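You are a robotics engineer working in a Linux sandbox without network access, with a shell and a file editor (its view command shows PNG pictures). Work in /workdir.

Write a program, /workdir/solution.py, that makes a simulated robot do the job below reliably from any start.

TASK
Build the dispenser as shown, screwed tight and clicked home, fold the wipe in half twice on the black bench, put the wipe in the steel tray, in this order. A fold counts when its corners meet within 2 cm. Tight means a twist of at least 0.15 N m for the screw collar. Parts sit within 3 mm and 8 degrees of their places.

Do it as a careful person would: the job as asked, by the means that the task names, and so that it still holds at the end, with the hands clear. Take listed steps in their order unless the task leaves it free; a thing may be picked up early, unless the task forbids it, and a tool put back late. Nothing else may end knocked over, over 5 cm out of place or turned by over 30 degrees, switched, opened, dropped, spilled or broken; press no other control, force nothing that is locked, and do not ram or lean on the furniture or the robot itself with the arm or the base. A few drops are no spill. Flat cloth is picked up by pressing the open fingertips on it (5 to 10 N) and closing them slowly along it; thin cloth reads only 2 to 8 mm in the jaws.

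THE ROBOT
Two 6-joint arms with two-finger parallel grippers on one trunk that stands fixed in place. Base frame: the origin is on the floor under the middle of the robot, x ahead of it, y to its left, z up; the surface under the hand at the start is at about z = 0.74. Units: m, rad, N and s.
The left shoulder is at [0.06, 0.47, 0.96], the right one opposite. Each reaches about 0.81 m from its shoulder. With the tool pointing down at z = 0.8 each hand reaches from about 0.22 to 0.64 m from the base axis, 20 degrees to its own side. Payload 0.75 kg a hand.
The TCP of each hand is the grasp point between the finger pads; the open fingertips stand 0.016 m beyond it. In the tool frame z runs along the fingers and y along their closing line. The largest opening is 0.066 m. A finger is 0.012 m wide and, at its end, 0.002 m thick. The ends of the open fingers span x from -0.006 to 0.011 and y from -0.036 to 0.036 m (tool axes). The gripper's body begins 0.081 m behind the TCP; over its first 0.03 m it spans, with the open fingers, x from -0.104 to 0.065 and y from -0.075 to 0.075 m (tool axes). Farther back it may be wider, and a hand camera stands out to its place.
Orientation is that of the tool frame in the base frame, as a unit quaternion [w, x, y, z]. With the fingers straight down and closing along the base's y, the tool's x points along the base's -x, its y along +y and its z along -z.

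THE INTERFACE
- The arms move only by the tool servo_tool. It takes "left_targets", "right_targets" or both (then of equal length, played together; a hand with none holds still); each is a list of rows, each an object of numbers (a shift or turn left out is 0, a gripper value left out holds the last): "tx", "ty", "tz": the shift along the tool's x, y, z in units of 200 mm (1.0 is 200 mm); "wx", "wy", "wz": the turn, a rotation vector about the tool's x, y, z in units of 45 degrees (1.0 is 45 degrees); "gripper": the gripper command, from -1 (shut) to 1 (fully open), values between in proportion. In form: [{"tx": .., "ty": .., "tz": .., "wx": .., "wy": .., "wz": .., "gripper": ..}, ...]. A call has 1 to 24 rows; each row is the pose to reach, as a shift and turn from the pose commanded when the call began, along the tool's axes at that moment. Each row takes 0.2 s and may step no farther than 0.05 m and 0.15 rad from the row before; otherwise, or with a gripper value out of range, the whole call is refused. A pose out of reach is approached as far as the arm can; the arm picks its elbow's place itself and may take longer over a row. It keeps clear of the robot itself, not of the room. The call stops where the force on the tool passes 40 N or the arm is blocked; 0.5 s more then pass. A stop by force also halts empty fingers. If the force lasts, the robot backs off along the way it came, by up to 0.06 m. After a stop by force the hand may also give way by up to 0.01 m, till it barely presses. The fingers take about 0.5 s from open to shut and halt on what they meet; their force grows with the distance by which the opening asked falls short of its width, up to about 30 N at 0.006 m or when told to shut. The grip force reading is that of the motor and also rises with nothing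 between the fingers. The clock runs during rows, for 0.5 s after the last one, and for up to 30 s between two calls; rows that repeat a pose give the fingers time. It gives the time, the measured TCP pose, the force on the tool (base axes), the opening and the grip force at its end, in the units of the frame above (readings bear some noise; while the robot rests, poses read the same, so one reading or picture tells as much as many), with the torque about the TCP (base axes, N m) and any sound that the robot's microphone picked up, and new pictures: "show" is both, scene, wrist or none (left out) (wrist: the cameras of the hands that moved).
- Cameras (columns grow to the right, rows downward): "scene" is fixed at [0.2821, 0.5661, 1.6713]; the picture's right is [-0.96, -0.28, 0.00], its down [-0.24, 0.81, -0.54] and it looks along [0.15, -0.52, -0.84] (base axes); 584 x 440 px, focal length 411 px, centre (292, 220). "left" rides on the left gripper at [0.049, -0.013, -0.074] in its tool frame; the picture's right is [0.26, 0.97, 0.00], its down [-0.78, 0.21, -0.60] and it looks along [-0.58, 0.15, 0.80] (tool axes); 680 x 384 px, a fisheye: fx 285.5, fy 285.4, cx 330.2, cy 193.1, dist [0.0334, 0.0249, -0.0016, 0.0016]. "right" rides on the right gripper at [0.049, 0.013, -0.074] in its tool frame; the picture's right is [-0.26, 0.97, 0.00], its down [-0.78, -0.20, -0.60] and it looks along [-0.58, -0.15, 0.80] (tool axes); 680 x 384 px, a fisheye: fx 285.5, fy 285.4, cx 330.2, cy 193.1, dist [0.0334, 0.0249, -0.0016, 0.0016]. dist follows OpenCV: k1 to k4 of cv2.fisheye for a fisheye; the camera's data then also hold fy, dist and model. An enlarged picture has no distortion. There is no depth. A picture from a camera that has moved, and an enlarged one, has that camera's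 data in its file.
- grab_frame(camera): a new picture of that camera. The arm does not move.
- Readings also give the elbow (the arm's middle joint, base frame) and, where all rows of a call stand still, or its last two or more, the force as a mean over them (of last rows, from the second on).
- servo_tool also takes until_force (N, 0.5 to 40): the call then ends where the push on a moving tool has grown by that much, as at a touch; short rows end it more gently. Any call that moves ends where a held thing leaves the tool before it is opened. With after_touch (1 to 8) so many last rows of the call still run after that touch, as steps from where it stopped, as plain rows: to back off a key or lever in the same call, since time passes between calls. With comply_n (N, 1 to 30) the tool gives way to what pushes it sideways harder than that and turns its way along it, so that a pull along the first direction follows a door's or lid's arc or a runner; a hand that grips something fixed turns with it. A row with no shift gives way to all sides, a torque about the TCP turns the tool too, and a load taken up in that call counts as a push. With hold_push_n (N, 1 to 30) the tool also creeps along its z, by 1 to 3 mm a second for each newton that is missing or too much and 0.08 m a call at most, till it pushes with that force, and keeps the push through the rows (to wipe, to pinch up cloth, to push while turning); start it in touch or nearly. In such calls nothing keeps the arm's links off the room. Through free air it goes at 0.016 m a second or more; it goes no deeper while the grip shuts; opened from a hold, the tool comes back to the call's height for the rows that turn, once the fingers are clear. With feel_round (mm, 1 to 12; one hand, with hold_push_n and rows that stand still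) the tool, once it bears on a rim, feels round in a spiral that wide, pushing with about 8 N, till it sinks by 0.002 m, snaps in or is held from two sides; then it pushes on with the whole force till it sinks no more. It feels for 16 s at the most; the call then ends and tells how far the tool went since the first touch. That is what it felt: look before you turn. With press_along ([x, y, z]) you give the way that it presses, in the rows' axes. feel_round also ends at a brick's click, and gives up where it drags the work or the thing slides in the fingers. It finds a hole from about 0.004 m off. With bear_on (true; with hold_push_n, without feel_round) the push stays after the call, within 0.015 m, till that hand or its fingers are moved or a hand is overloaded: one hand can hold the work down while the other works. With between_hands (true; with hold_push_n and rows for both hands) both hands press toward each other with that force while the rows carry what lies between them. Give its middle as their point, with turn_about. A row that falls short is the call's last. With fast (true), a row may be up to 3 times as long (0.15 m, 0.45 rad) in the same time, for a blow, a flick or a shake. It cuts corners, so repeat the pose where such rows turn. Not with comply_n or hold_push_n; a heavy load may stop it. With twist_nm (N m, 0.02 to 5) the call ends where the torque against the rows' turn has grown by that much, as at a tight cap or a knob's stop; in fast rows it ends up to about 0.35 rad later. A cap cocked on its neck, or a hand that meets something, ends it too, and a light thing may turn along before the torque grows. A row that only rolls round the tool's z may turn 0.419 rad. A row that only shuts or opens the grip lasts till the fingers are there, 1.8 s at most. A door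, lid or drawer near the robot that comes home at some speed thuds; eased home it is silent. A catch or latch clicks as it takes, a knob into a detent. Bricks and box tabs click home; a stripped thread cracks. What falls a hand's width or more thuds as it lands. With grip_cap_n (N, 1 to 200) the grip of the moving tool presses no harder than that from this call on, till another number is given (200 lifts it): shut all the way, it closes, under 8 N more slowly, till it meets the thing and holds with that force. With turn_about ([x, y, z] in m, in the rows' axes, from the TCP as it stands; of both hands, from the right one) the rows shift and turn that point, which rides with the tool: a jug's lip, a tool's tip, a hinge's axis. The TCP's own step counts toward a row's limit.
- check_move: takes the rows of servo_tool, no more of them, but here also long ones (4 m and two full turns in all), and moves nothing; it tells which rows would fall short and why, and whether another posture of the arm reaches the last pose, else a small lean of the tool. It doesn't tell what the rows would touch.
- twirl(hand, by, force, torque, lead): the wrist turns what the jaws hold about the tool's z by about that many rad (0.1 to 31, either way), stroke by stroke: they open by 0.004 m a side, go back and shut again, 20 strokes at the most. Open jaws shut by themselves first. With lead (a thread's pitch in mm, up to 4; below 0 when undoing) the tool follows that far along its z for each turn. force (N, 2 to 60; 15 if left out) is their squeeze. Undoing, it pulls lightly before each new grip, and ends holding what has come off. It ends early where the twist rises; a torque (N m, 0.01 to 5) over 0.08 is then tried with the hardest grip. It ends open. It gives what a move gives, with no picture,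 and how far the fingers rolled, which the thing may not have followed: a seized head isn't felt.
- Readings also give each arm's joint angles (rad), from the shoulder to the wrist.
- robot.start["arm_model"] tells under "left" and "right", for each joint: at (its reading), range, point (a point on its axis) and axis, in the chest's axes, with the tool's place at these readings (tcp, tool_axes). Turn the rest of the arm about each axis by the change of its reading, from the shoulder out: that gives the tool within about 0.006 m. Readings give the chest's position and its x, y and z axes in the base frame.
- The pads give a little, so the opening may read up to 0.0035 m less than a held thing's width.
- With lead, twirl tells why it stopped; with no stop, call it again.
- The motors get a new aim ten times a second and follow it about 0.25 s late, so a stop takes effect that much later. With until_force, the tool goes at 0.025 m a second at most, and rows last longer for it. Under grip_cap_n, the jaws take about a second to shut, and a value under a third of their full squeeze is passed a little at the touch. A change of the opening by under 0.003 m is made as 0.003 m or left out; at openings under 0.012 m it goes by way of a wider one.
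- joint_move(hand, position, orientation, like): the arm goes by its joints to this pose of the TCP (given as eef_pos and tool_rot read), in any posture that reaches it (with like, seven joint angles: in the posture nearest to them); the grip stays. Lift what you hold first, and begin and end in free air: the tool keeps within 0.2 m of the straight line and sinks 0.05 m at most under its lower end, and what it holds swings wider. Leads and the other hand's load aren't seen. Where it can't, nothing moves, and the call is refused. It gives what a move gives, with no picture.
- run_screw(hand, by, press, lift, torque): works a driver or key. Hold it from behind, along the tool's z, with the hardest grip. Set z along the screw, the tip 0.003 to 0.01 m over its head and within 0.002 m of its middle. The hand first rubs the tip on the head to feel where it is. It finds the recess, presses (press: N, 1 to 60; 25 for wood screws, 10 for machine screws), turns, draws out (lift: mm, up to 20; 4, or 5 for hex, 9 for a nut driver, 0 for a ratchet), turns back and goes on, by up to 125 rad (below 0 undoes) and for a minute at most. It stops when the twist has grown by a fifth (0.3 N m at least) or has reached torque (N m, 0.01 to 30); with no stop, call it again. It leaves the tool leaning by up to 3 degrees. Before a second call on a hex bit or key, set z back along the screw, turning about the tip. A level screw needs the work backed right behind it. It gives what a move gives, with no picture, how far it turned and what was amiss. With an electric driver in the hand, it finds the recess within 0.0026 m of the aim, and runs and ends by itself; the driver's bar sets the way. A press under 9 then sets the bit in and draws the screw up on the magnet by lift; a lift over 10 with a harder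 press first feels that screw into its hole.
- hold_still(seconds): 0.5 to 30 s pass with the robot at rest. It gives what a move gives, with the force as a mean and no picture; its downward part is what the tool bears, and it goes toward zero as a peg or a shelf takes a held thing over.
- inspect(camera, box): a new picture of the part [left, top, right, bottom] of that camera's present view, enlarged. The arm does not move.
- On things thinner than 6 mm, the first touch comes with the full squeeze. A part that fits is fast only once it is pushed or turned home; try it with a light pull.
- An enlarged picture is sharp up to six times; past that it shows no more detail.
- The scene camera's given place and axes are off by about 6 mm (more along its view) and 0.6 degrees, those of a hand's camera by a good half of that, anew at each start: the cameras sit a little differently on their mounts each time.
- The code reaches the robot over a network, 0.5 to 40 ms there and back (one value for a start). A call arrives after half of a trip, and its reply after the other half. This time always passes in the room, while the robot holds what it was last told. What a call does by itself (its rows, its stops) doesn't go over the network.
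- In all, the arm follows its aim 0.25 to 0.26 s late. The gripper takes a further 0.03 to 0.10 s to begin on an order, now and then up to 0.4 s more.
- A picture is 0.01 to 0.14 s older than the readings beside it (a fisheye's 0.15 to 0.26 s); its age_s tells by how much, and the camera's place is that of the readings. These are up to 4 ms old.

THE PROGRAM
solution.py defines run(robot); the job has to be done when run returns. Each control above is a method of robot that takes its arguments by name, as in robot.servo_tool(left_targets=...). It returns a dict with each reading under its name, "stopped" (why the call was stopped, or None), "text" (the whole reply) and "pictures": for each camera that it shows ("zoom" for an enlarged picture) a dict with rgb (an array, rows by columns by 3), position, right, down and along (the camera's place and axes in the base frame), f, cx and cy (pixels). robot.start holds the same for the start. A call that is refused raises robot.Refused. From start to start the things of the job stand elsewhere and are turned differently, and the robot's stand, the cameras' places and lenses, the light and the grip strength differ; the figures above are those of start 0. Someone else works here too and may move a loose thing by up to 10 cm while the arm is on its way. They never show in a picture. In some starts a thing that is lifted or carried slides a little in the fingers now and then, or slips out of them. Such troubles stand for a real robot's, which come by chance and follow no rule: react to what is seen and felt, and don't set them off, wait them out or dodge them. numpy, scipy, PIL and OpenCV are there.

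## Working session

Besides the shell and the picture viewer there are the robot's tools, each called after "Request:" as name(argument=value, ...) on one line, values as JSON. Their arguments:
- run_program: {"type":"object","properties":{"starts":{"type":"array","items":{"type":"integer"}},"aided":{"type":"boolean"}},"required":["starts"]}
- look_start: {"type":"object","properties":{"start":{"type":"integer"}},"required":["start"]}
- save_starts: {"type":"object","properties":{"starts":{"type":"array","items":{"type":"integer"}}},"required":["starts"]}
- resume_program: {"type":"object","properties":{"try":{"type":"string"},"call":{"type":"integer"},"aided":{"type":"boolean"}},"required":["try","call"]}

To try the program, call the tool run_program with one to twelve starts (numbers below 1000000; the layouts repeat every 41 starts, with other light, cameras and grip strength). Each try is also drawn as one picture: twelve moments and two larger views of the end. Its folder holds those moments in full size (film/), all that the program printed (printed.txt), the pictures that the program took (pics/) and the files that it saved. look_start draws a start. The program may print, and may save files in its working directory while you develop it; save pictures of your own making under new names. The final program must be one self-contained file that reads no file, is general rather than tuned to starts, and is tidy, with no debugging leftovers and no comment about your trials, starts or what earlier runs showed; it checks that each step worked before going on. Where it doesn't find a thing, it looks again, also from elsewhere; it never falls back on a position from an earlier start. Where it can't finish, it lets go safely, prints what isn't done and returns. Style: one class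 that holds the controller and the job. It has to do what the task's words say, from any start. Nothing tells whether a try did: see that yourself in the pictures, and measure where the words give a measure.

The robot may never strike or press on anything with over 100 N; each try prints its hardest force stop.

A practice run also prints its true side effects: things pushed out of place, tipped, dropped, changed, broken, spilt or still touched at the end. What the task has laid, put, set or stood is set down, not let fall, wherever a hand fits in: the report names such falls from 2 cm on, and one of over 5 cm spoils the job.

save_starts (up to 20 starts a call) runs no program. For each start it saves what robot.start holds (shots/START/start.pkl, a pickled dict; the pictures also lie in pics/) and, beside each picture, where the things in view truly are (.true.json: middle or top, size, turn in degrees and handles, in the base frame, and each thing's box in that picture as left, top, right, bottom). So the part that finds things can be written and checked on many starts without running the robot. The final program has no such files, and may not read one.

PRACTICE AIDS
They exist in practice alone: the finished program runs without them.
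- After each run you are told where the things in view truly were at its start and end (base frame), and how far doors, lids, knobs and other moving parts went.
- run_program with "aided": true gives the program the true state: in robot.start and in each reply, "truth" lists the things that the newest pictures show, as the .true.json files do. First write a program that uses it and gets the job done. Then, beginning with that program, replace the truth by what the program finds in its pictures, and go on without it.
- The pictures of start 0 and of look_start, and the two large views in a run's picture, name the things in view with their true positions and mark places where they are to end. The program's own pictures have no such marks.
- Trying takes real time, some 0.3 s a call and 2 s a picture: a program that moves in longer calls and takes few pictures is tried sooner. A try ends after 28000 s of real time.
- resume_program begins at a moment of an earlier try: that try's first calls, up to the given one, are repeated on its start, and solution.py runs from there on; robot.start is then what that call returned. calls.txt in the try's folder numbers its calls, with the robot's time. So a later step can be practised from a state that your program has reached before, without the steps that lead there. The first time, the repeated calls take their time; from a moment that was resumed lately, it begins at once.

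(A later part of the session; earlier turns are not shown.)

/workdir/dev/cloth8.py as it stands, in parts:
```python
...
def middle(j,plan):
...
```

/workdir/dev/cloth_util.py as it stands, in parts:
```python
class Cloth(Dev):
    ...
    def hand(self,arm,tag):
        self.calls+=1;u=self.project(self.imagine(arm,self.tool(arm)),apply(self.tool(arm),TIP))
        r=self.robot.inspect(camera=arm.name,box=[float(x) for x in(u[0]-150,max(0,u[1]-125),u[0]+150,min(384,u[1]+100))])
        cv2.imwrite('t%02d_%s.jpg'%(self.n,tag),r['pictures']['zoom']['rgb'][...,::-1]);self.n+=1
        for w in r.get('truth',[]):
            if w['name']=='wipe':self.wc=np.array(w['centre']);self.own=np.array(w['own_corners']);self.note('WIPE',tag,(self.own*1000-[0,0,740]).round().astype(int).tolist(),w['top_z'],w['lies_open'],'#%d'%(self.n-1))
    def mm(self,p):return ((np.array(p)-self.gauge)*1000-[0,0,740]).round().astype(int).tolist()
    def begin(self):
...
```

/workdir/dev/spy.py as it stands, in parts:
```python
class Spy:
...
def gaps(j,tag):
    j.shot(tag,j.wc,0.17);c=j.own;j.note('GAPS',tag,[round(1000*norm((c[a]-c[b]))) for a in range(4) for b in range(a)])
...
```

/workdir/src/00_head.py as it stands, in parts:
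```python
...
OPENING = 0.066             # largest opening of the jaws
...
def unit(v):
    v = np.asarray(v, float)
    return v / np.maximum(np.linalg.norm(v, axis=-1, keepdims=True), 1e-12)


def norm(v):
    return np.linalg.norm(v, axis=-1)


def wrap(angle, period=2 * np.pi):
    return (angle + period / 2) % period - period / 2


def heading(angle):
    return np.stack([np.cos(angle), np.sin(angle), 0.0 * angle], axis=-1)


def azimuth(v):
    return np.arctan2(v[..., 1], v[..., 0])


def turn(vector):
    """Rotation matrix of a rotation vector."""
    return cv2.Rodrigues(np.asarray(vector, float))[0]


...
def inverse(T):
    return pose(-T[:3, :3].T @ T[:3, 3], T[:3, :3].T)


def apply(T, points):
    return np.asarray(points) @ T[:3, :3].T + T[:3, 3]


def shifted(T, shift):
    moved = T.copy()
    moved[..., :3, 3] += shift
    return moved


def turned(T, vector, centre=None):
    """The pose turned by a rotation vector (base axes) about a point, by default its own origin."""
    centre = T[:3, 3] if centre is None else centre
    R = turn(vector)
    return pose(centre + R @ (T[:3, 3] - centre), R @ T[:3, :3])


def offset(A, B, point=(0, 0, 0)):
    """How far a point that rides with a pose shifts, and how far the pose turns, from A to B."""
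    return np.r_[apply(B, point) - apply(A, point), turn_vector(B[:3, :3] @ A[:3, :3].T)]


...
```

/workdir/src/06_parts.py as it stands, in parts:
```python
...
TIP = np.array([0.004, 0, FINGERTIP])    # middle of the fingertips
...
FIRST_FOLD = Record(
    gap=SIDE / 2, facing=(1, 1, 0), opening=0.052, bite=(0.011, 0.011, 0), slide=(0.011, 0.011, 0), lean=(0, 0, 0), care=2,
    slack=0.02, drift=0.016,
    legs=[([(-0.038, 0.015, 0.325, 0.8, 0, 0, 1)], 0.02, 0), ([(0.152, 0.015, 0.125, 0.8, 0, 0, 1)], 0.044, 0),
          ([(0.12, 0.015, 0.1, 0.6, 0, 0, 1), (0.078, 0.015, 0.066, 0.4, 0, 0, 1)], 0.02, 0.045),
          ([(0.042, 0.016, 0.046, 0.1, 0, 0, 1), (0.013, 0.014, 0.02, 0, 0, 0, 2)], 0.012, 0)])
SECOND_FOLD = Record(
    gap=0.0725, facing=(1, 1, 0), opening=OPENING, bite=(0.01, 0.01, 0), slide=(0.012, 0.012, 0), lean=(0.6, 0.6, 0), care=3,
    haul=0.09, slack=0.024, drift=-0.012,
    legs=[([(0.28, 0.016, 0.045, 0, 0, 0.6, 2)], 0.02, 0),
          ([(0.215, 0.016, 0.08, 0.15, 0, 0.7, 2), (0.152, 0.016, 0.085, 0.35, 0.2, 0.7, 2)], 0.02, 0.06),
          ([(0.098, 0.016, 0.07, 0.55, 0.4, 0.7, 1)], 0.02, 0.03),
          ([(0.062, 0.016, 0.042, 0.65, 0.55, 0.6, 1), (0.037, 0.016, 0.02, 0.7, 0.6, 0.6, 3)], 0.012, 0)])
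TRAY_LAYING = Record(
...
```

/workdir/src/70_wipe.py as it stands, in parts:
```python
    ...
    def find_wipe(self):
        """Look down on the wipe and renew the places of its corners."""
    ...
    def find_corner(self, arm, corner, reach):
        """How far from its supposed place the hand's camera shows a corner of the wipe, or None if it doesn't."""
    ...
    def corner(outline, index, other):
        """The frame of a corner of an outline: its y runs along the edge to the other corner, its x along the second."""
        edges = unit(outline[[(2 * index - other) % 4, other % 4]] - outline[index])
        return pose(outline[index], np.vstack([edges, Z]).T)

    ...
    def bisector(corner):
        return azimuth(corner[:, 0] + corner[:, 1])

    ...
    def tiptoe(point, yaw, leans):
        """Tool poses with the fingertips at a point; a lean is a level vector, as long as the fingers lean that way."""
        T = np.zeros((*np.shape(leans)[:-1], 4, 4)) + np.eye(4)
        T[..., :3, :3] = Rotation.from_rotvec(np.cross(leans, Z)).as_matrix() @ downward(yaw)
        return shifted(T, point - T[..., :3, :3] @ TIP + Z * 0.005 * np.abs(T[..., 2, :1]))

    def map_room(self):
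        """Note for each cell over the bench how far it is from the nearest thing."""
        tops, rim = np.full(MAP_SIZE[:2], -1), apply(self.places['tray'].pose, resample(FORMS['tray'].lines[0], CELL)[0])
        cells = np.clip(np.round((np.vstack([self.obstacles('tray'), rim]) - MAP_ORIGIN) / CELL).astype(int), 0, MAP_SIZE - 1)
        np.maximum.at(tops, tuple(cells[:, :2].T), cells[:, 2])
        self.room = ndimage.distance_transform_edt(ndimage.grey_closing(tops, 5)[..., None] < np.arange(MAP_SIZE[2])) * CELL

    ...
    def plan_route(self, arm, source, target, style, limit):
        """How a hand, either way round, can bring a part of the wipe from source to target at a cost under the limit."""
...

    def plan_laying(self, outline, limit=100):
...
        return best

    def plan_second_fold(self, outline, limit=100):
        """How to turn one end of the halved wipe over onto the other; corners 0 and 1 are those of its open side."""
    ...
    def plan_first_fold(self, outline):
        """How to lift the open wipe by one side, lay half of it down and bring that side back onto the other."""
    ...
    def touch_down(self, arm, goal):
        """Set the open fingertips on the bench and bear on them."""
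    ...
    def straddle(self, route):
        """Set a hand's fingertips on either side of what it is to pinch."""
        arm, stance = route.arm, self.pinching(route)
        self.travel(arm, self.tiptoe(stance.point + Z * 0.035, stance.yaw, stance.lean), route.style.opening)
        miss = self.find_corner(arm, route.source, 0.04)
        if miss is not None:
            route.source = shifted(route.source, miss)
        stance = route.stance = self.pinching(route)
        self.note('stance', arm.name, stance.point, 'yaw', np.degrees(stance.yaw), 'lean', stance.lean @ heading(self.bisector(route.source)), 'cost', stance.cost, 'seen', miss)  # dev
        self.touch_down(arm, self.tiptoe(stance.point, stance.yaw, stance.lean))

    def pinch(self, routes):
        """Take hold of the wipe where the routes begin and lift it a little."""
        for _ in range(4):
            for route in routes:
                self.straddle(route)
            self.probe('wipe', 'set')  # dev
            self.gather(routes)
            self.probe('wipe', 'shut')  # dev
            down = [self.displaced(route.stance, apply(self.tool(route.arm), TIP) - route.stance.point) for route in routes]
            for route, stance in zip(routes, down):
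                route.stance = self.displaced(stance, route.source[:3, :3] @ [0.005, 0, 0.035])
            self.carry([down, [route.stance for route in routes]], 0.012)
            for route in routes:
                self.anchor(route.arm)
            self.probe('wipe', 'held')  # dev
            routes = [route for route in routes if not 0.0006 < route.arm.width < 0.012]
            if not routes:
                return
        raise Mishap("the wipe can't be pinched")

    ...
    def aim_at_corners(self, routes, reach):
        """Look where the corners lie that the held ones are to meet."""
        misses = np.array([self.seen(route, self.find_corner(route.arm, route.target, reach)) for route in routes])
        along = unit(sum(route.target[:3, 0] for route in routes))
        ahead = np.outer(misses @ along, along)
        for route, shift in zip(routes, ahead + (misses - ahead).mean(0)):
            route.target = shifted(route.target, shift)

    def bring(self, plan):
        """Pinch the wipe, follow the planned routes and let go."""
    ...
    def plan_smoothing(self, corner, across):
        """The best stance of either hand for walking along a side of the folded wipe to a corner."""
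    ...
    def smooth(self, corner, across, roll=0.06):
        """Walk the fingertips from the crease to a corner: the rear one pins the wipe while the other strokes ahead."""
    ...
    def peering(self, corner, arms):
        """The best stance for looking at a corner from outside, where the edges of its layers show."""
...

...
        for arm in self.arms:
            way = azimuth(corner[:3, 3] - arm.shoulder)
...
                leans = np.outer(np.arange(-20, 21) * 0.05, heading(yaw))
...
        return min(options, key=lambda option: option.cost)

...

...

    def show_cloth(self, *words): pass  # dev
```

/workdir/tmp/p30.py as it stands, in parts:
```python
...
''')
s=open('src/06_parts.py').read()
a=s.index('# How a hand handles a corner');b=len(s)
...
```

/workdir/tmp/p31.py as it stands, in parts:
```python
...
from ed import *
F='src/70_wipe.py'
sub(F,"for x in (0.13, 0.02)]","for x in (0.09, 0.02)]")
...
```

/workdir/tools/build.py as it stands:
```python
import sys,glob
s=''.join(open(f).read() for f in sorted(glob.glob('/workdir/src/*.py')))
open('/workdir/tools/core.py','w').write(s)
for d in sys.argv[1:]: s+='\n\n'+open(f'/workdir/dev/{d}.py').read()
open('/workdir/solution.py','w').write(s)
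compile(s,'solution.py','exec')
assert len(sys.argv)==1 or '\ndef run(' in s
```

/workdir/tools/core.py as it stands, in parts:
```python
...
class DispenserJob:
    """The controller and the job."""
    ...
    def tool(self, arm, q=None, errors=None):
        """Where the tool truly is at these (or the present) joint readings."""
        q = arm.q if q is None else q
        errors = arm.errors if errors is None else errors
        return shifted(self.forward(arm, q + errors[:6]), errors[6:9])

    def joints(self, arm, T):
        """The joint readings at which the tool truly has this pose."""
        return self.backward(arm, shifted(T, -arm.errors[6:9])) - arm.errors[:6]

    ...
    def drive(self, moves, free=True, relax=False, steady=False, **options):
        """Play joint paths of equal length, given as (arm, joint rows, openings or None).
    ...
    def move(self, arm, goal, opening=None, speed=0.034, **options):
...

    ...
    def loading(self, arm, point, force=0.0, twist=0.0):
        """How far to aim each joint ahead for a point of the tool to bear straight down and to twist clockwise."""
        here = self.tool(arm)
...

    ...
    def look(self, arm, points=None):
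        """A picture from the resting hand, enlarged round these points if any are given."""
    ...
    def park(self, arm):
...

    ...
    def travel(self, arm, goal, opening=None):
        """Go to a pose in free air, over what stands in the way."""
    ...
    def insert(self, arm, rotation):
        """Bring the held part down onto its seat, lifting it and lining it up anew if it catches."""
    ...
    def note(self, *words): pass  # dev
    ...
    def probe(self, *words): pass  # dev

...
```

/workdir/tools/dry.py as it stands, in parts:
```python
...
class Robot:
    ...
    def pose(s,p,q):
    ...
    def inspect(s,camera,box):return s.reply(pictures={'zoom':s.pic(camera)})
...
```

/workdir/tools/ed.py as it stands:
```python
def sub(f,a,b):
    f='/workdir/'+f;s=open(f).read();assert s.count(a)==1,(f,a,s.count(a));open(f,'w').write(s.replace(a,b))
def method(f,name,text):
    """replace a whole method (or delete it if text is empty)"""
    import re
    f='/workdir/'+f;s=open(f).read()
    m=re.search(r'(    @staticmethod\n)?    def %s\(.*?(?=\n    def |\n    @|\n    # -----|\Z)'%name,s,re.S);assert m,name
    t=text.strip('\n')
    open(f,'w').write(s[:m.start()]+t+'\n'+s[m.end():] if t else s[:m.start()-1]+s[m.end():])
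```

View /workdir/tmp/m.jpg

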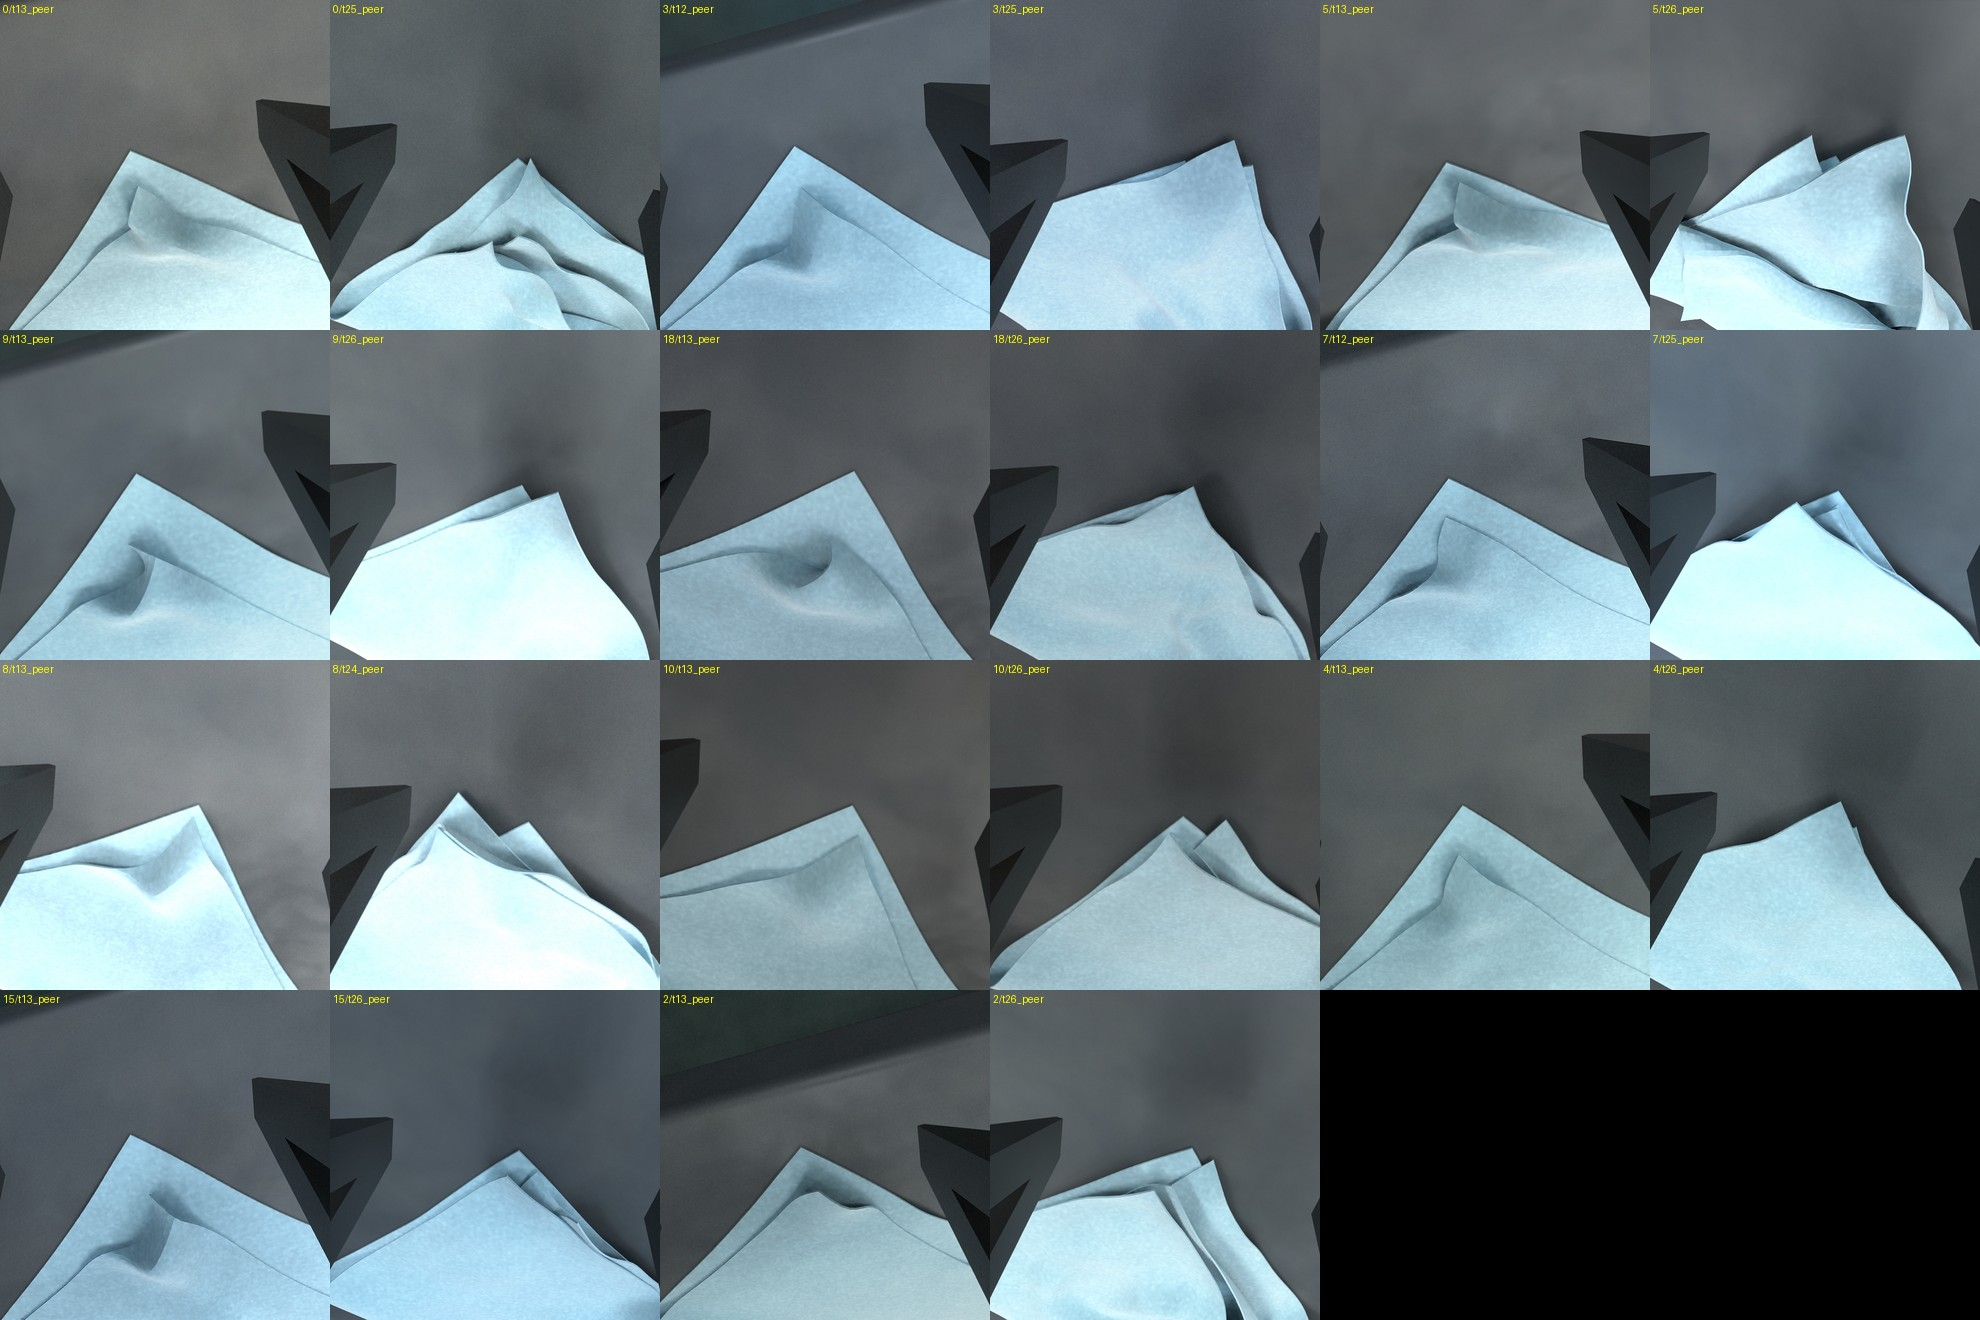

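```bash
cd /workdir; cat > tmp/p32.py <<'E'
import sys;sys.path.insert(0,'tools')
from ed import *
f='src/70_wipe.py'
method(f,'slide','''    def astride(self, corner, pin, spot):
        """The best stance of either hand with a fingertip on each of two spots in a corner's frame."""
        line, options = corner[:3, :3] @ (spot - pin), []
        for arm in self.arms:
            way = azimuth(corner[:3, 3] - arm.shoulder)
            for yaw in way + wrap(azimuth(line) - way + np.array([-0.5, 0.5]) * np.pi):
                leans = np.outer(np.arange(-20, 21) * 0.05, heading(yaw))
                options.append(self.stance(arm, corner, np.inf, [(pin + spot) / 2], yaw, leans, norm(leans) ** 2, norm(line)))
        return min(options, key=lambda option: option.cost)

    def stroke(self, corner, pin, start, end, hover=0.0):
        """Pin the wipe with one fingertip while the other slides from start to end, all given in a corner's frame."""
        pin, start, end = (np.r_[spot[:2], 0] for spot in (pin, start, end))
        stance = self.astride(corner, pin, max(start, end, key=lambda spot: norm(spot - pin)))
        arm, lean, poses = stance.arm, stance.lean @ heading(stance.yaw), []
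        spots = np.linspace(start, end, int(norm(end - start) / 0.005) + 2)
        for spot in spots:
            line = corner[:3, :3] @ (spot - pin)
            yaw = stance.yaw + wrap(azimuth(line) + np.pi / 2 - stance.yaw, np.pi)
            point = apply(corner, (pin + spot) / 2) + heading(yaw) * np.clip(lean / 30, -0.005, 0.005)
            poses.append(turned(self.tiptoe(point, yaw, heading(yaw) * lean), np.cross(unit(line), Z) * hover, apply(corner, pin)))
        widths = np.clip(norm(spots - pin) - 0.002, 0.013, OPENING)
        self.note('stroke', arm.name, stance.cost, lean, pin[:2], start[:2], end[:2])  # dev
        self.make_way(arm, corner)
        self.travel(arm, shifted(poses[0], Z * 0.035), widths[0])
        self.touch_down(arm, shifted(poses[0], Z * 0.002))
        self.probe('wipe', 'touch', [arm])  # dev
        shift = offset(poses[0], self.tool(arm), TIP)[:3] - Z * 0.0005
        path = [self.joints(arm, shifted(T, shift)) for T in poses + poses[-1:]]
        self.drive([(arm, path + self.loading(arm, TIP, 3), np.r_[widths, widths[-1]])], free=False, steady=True)
        self.note('stroked', *[apply(inverse(corner) @ self.tool(arm), TIP + Y * s * (arm.width / 2 + 0.001)) for s in (1, -1)], arm.force)  # dev
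        self.probe('wipe', 'slid', [arm])  # dev
        self.move(arm, shifted(self.tool(arm), Z * 0.03), speed=0.008, free=False, steady=True)

    def make_way(self, arm, corner):
        """Take the other hand away if it is near a corner where this one is to work."""
        other = self.arms[arm is self.left]
        if norm(self.tool(other)[:3, 3] - corner[:3, 3]) < 0.27:
            self.park(other)
''')
method(f,'plan_laying','''    def plan_laying(self, outline, limit=100):
        """How to draw the folded wipe by its closed corner over the rim of the tray and into its middle."""
        best, tray, source = Record(cost=np.inf), self.places['tray'].pose, self.corner(outline, 2, 3)
        for way in np.pi / 2 + wrap(azimuth(tray[:, 0]), np.pi / 2) + np.array([-0.6, 0.6]):
            change = wrap(way - self.bisector(source))
            target = pose(tray[:3, 3] - heading(way) * 0.105, turn(Z * change) @ source[:3, :3])
            tail = apply(source, (0.07, 0.07, 0)) - target[:3, 3]
            cost = 2 * change ** 2 + 30 * np.cross(tail, heading(way))[2] ** 2
            route = self.plan_route(self.right, source, target, TRAY_LAYING, min(limit, best.cost) - cost)
            if route.cost < np.inf:
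                best = Record(cost=cost + route.cost, routes=[route], result=apply(target @ inverse(source), outline))
        return best
''')
sub(f,"miss = None if route.style is TRAY_LAYING else self.find_corner(arm, route.source, 0.04)","miss = self.find_corner(arm, route.source, 0.04)")
sub(f,"if route.arm.width < 0.0006]","if not 0.0006 < route.arm.width < 0.012]")
g='src/06_parts.py'
s=open(g).read();i=s.index('TRAY_LAYING')
open(g,'w').write(s[:i]+'''TRAY_LAYING = Record(
    gap=np.inf, facing=(1, 1, 0), opening=OPENING, bite=(0.012, 0.012, 0), slide=(0.01, 0.01, 0), lean=(0, 0, 0), care=2,
    slack=0.024, drift=0,
    legs=[([(0.19, 0.19, 0.045, 0, 0, 0, 1)], 0.014, 0),
          ([(0.11, 0.11, 0.045, 0, 0, 0, 1), (0.05, 0.05, 0.03, 0, 0, 0, 1), (0.015, 0.015, 0.014, 0, 0, 0, 2)], 0.014, 0)])
''')
E
python tmp/p32.py; grep -n "def inverse" -A5 src/00_head.py; cat > dev/cloth14.py <<'E'
LIST=[0,3,5,9,18,7,8,10,16,4,15,2]
def fmt(P):return ' '.join('('+' '.join(str(int(round(v))) for v in p*1000)+')' for p in P)
def truth(j):
    j.robot.inspect(camera='scene',box=[0.,0.,584.,440.]);j.calls+=1
def layers(j,tag):
    P=apply(inverse(j.C),(j.own+j.gauge)[j.ids]);j.note('STACK',j.phase,tag,fmt(np.vstack([P[0],P[1:]-P[0]])),'max',round(1000*norm(P[:,None]-P).max()));return P
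base_probe=Cloth.probe
def probe2(j,name,tag,arms=()):
    if tag=='touch':truth(j);layers(j,tag)
    elif tag=='slid':j.hand(arms[0],tag);layers(j,tag)
    elif tag=='leg' and j.phase==2 or tag=='held' and j.phase!=3:pass
    else:base_probe(j,name,tag,arms)
Cloth.probe=probe2
def peer(j,tag):
    s=j.peering(j.C,j.arms);j.make_way(s.arm,j.C);j.travel(s.arm,j.tiptoe(s.point,s.yaw,s.lean),OPENING)
    v=j.look(s.arm,apply(j.C,[(-0.02,-0.02,0),(0.06,-0.01,0),(-0.01,0.06,0),(0.05,0.05,0.01)]))
    cv2.imwrite('t%02d_peer.jpg'%j.n,(v.rgb/v.arm.balance).round().clip(0,255).astype(np.uint8)[...,::-1],[1,98])
    pickle.dump(dict(view={**vars(v),'arm':v.arm.name,'rgb':None},balance=v.arm.balance,tool=j.tool(v.arm),C=j.C,own=(j.own+j.gauge)[j.ids],phase=j.phase,tag=tag),open('t%02d.pkl'%j.n,'wb'));j.n+=1
    return layers(j,tag+' #%d c%.0f'%(j.n-1,s.cost))[:,:2]
def centre(j,C,ids):
    j.ids=ids;j.C=shifted(C,((j.own+j.gauge)[ids[0]]-C[:3,3])*[1,1,0])
def square1(j,C,ids,k):
    centre(j,C,ids);layers(j,'laid')
    j.stroke(j.C,(0.052,0.052),(0.041,0.041),(0.004,0.004),(0.0,0.04)[k%2])
    P=peer(j,'ironed');d=P[0]+0.002-P[1]
    if 0.005<norm(d)<0.05 and (P[1]-P[0]).max()>0.006:
        a=P[1]+0.02;j.stroke(j.C,P[0]+0.004,a,a+d);peer(j,'drawn')
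def square2(j,tries,P):
    for n in range(tries):
        lo,up=P[:2].max(0),P[2:].max(0);p=P[2:].mean(0)-P[:2].mean(0)
        if norm(P[:,None]-P).max()<0.01 or norm(P[:,None]-P).max()>0.07:return
        free=P[2:].min(0)-lo;over=P[:2].min(0)-up
        if free.max()>0.007:
            i=free.argmax();pin=lo+0.012;pin[i]=lo[i]+0.003
            if over.max()>0.007:
                i=over.argmax();a=up+0.02;a[i]=up[i]+0.005;d=-p;tag='ears'
            else:a=up+0.018;d=P[:2].mean(0)-P[3];tag='pull'
        elif over.max()>0.007:
            i=over.argmax();a=up+0.012;a[i]=up[i]+0.005;d=-p;pin=a+unit(unit(d)+[0.5,0.5])*0.066;tag='push'
        elif (P[3]-P[:3].max(0)).max()>0.007:
            lo=P[:3].max(0);i=(P[3]-lo).argmax();pin=lo+0.012;pin[i]=lo[i]+0.003;a=P[3]+0.018;d=P[:3].mean(0)-P[3];tag='outer'
        else:return
        if max(norm(a-pin),norm(a+d-pin))>0.069:a=pin+unit(a-pin)*0.067
        j.stroke(j.C,pin,a,a+d);P=peer(j,tag)
def aim(j,routes,reach):
    DispenserJob.aim_at_corners(j,routes,reach)
    if j.phase==2:
        s=routes[0].target[:3,:2]@j.under*[1,1,0]
        if reach>0.04:s=s-routes[0].target[:3,0]*j.under[0]
        for r in routes:r.target=shifted(r.target,s)
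Cloth.aim_at_corners=aim
def main(j,robot):
    L,R=j.arms;j.robot=Spy(robot,j);j.begin();k=LIST.index(j.layout);j.map_room();j.under=np.array([(0.028,-0.025),(0.032,0.004),(-0.015,0)][k%3]);FIRST_FOLD.drift=0.01
    FIRST_FOLD.legs[-1][0][-1]=(0.022,0.014,0.02,0,0,0,2);SECOND_FOLD.legs[2]=([(0.115,0.016,0.067,0.55,0.4,0.7,1)],0.02,0.04)
    j.phase=1;p=j.plan_first_fold(j.wipe);j.note('PLAN',p.cost,j.mm(p.result))
    a,b=[int(np.argmin(norm(j.own-r.source[:3,3]))) for r in p.routes];order=[(2*a-b)%4,a,b,(2*b-a)%4]
    j.bring(p);j.wipe=p.result
    for r,ids in zip(p.routes,(order[:2],order[:1:-1])):square1(j,r.target,ids,k)
    j.phase=2;j.find_wipe();gaps(j,'fold1');j.note('OUTLINE',j.mm(j.wipe))
    p=j.plan_second_fold(j.wipe,1500);j.note('PLAN',p.cost)
    order=order if min(norm(j.own[b]-r.source[:3,3]) for r in p.routes)<0.1 else order[::-1]
    j.bring(p);j.wipe=p.result;centre(j,p.routes[0].target,order);layers(j,'laid')
    across=0.018+j.under[1];C=shifted(j.C,j.C[:3,0]*j.under[0]*0.6)
    j.make_way(j.plan_smoothing(C,across).arm,C);j.smooth(C,across,0.08)
    square2(j,2,peer(j,'smooth'))
    j.phase=3;j.find_wipe();gaps(j,'fold2');j.note('OUTLINE',j.mm(j.wipe));centre(j,j.corner(j.wipe,0,1),order);layers(j,'before')
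    p=j.plan_laying(j.wipe,600);j.note('PLAN',p.cost);j.bring(p);j.wipe=p.result
    centre(j,shifted(j.corner(j.wipe,0,1),Z*0.004),order);peer(j,'tray')
    j.park(R);gaps(j,'end')
E
python tools/build.py cache util cloth_util spy cloth14; export OMP_NUM_THREADS=1 OPENBLAS_NUM_THREADS=1; timeout 500 python tools/dry.py 0; grep -v "settle\|anchor\|touch " tmp/dry/log.txt | cut -c1-170 | tail -50
```

```text
71:def inverse(T):
72-    return pose(-T[:3, :3].T @ T[:3, 3], T[:3, :3].T)
73-
74-
75-def apply(T, points):
76-    return np.asarray(points) @ T[:3, :3].T + T[:3, 3]
112 166s stances ((0.1000 9 0 55) (0.0000 -99 0 70)) ((0.5000 3 -25 85) (1.1000 -76 -10 70))
115 170s SEEN left vision None truth
117 171s SEEN right vision [21.2 -9.2] truth
117 171s stances ((0.6000 -3 -20 55) (2.9000 -87 -5 70))
120 173s SEEN left vision None truth
122 173s SEEN right vision [ 17.  -20.5] truth
122 173s stances ((0.1000 37 55 45) (0.5000 -127 -5 45)) ((0.3000 40 45 45) (1.7000 -130 0 45))
125 181s TIPS down ((406 53 22) (455 -58 20)) WIDTH 2.0 2.0
126 181s WIPE down ((306 127 1) (294 -175 1) (597 -193 1) (609 110 1)) 0.7410 1.0000 {} #22
126 181s AT 2 down l tip (31 16 22) corners w 2.0
126 181s AT 2 down r tip (37 16 20) corners w 2.0
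128 184s TIPS laid ((408 77 67) (471 -69 74)) WIDTH 24.0 24.0
129 184s WIPE laid ((306 127 1) (294 -175 1) (597 -193 1) (609 110 1)) 0.7410 1.0000 #23
129 184s AT 2 laid l tip (13 0 67) corners w 24.0
129 184s AT 2 laid r tip (34 -3 74) corners w 24.0
129 184s STACK 2 laid (0 0 1) (202 -227 0) (-21 -432 0) (-223 -206 0) max 433
129 184s smooth right 1.0234 [ 141.4 -141.4   -0. ]
139 206s walk 0 [ 97.6 -12.  -55. ] [ 34.7 -12.2 -50.5] [-0.1 -0.5 -0.3]
140 209s walk 1 [ 48.7 -13.2 -62.6] [ 35.7 -13.3 -63.8] [-0.1 -0.5 -0.3]
141 212s walk 2 [ 48.4 -13.6 -72.7] [-14.4 -13.7 -68.4] [-0.1 -0.5 -0.3]
146 223s STACK 2 smooth #24 c1 (0 0 1) (202 -227 0) (-21 -432 0) (-223 -206 0) max 433
158 242s WIPE fold2 ((306 127 1) (294 -175 1) (597 -193 1) (609 110 1)) 0.7410 1.0000 {} #26
158 242s GAPS fold2 (302 433 304 303 425 303)
158 242s OUTLINE ((462 81 0) (564 -21 0) (457 -128 0) (354 -26 0))
158 242s STACK 3 before (0 0 1) (202 -227 0) (-21 -432 0) (-223 -206 0) max 433
158 242s PLAN 1.7347
161 247s stance right [ 0.459 -0.109  0.74 ] yaw -90.0000 lean 0.1500 cost 0.0723 seen None
167 254s TIPS set ((344 468 224) (430 -143 -54)) WIDTH 66.0 66.0
167 254s AT 3 set r tip (-30 9 -54) corners w 66.0
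168 258s TIPS shut ((344 468 224) (427 -130 -61)) WIDTH 66.0 2.0
169 260s TIPS held ((344 468 224) (434 -123 -18)) WIDTH 66.0 2.0
170 260s WIPE held ((306 127 1) (294 -175 1) (597 -193 1) (609 110 1)) 0.7410 1.0000 {} #28
170 260s AT 3 held r tip (-13 20 -18) corners w 2.0
170 260s stances ((0.0000 -55 0 0))
171 263s TIPS leg ((344 468 224) (365 -200 47)) WIDTH 66.0 2.0
172 263s WIPE leg ((306 127 1) (294 -175 1) (597 -193 1) (609 110 1)) 0.7410 1.0000 {} #29
172 263s AT 3 leg r tip (189 193 47) corners (202 267 1) w 2.0
172 263s stances ((0.0000 -55 0 0)) ((0.0000 -55 0 0)) ((0.0000 -55 0 0))
173 268s TIPS leg ((344 468 224) (510 -407 11)) WIDTH 66.0 2.0
174 268s WIPE leg ((306 127 1) (294 -175 1) (597 -193 1) (609 110 1)) 0.7410 1.0000 {} #30
174 268s AT 3 leg r tip (13 14 11) corners w 2.0
175 269s TIPS down ((344 468 224) (509 -404 14)) WIDTH 66.0 2.0
176 269s WIPE down ((306 127 1) (294 -175 1) (597 -193 1) (609 110 1)) 0.7410 1.0000 {} #31
176 269s AT 3 down r tip (15 15 14) corners w 2.0
178 272s TIPS laid ((344 468 224) (513 -404 70)) WIDTH 66.0 24.0
179 272s WIPE laid ((306 127 1) (294 -175 1) (597 -193 1) (609 110 1)) 0.7410 1.0000 #32
179 272s AT 3 laid r tip (16 11 70) corners w 24.0
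182 276s STACK 3 tray #33 c0 (0 0 -3) (37 -301 0) (-262 -344 0) (-300 -43 0) max 433
184 280s WIPE end ((306 127 1) (294 -175 1) (597 -193 1) (609 110 1)) 0.7410 1.0000 {} #34
184 280s GAPS end (302 433 304 303 425 303)
```

```bash
cd /workdir; grep -E "stroke|PLAN|Trace|!!" tmp/dry/log.txt | cut -c1-170
```

```text
4 6s PLAN 11.5995 ((525 145 0) (311 -69 0) (413 -172 0) (628 43 0))
44 58s stroke left 99.1496 0.9000 [52. 52.] [41. 41.] [4. 4.]
53 73s stroked [-43.8   9.7 -88.7] [  5.5  56.4 -88. ] [-0.5  1.  -0.7]
58 80s stroke right 141.0303 0.7000 [52. 52.] [41. 41.] [4. 4.]
74 107s stroked [  6.4 -63.2 -89.9] [ 53.9 -14.7 -89.7] [-0.1 -0.5 -0.3]
91 132s PLAN 9.1231
158 242s PLAN 1.7347
```

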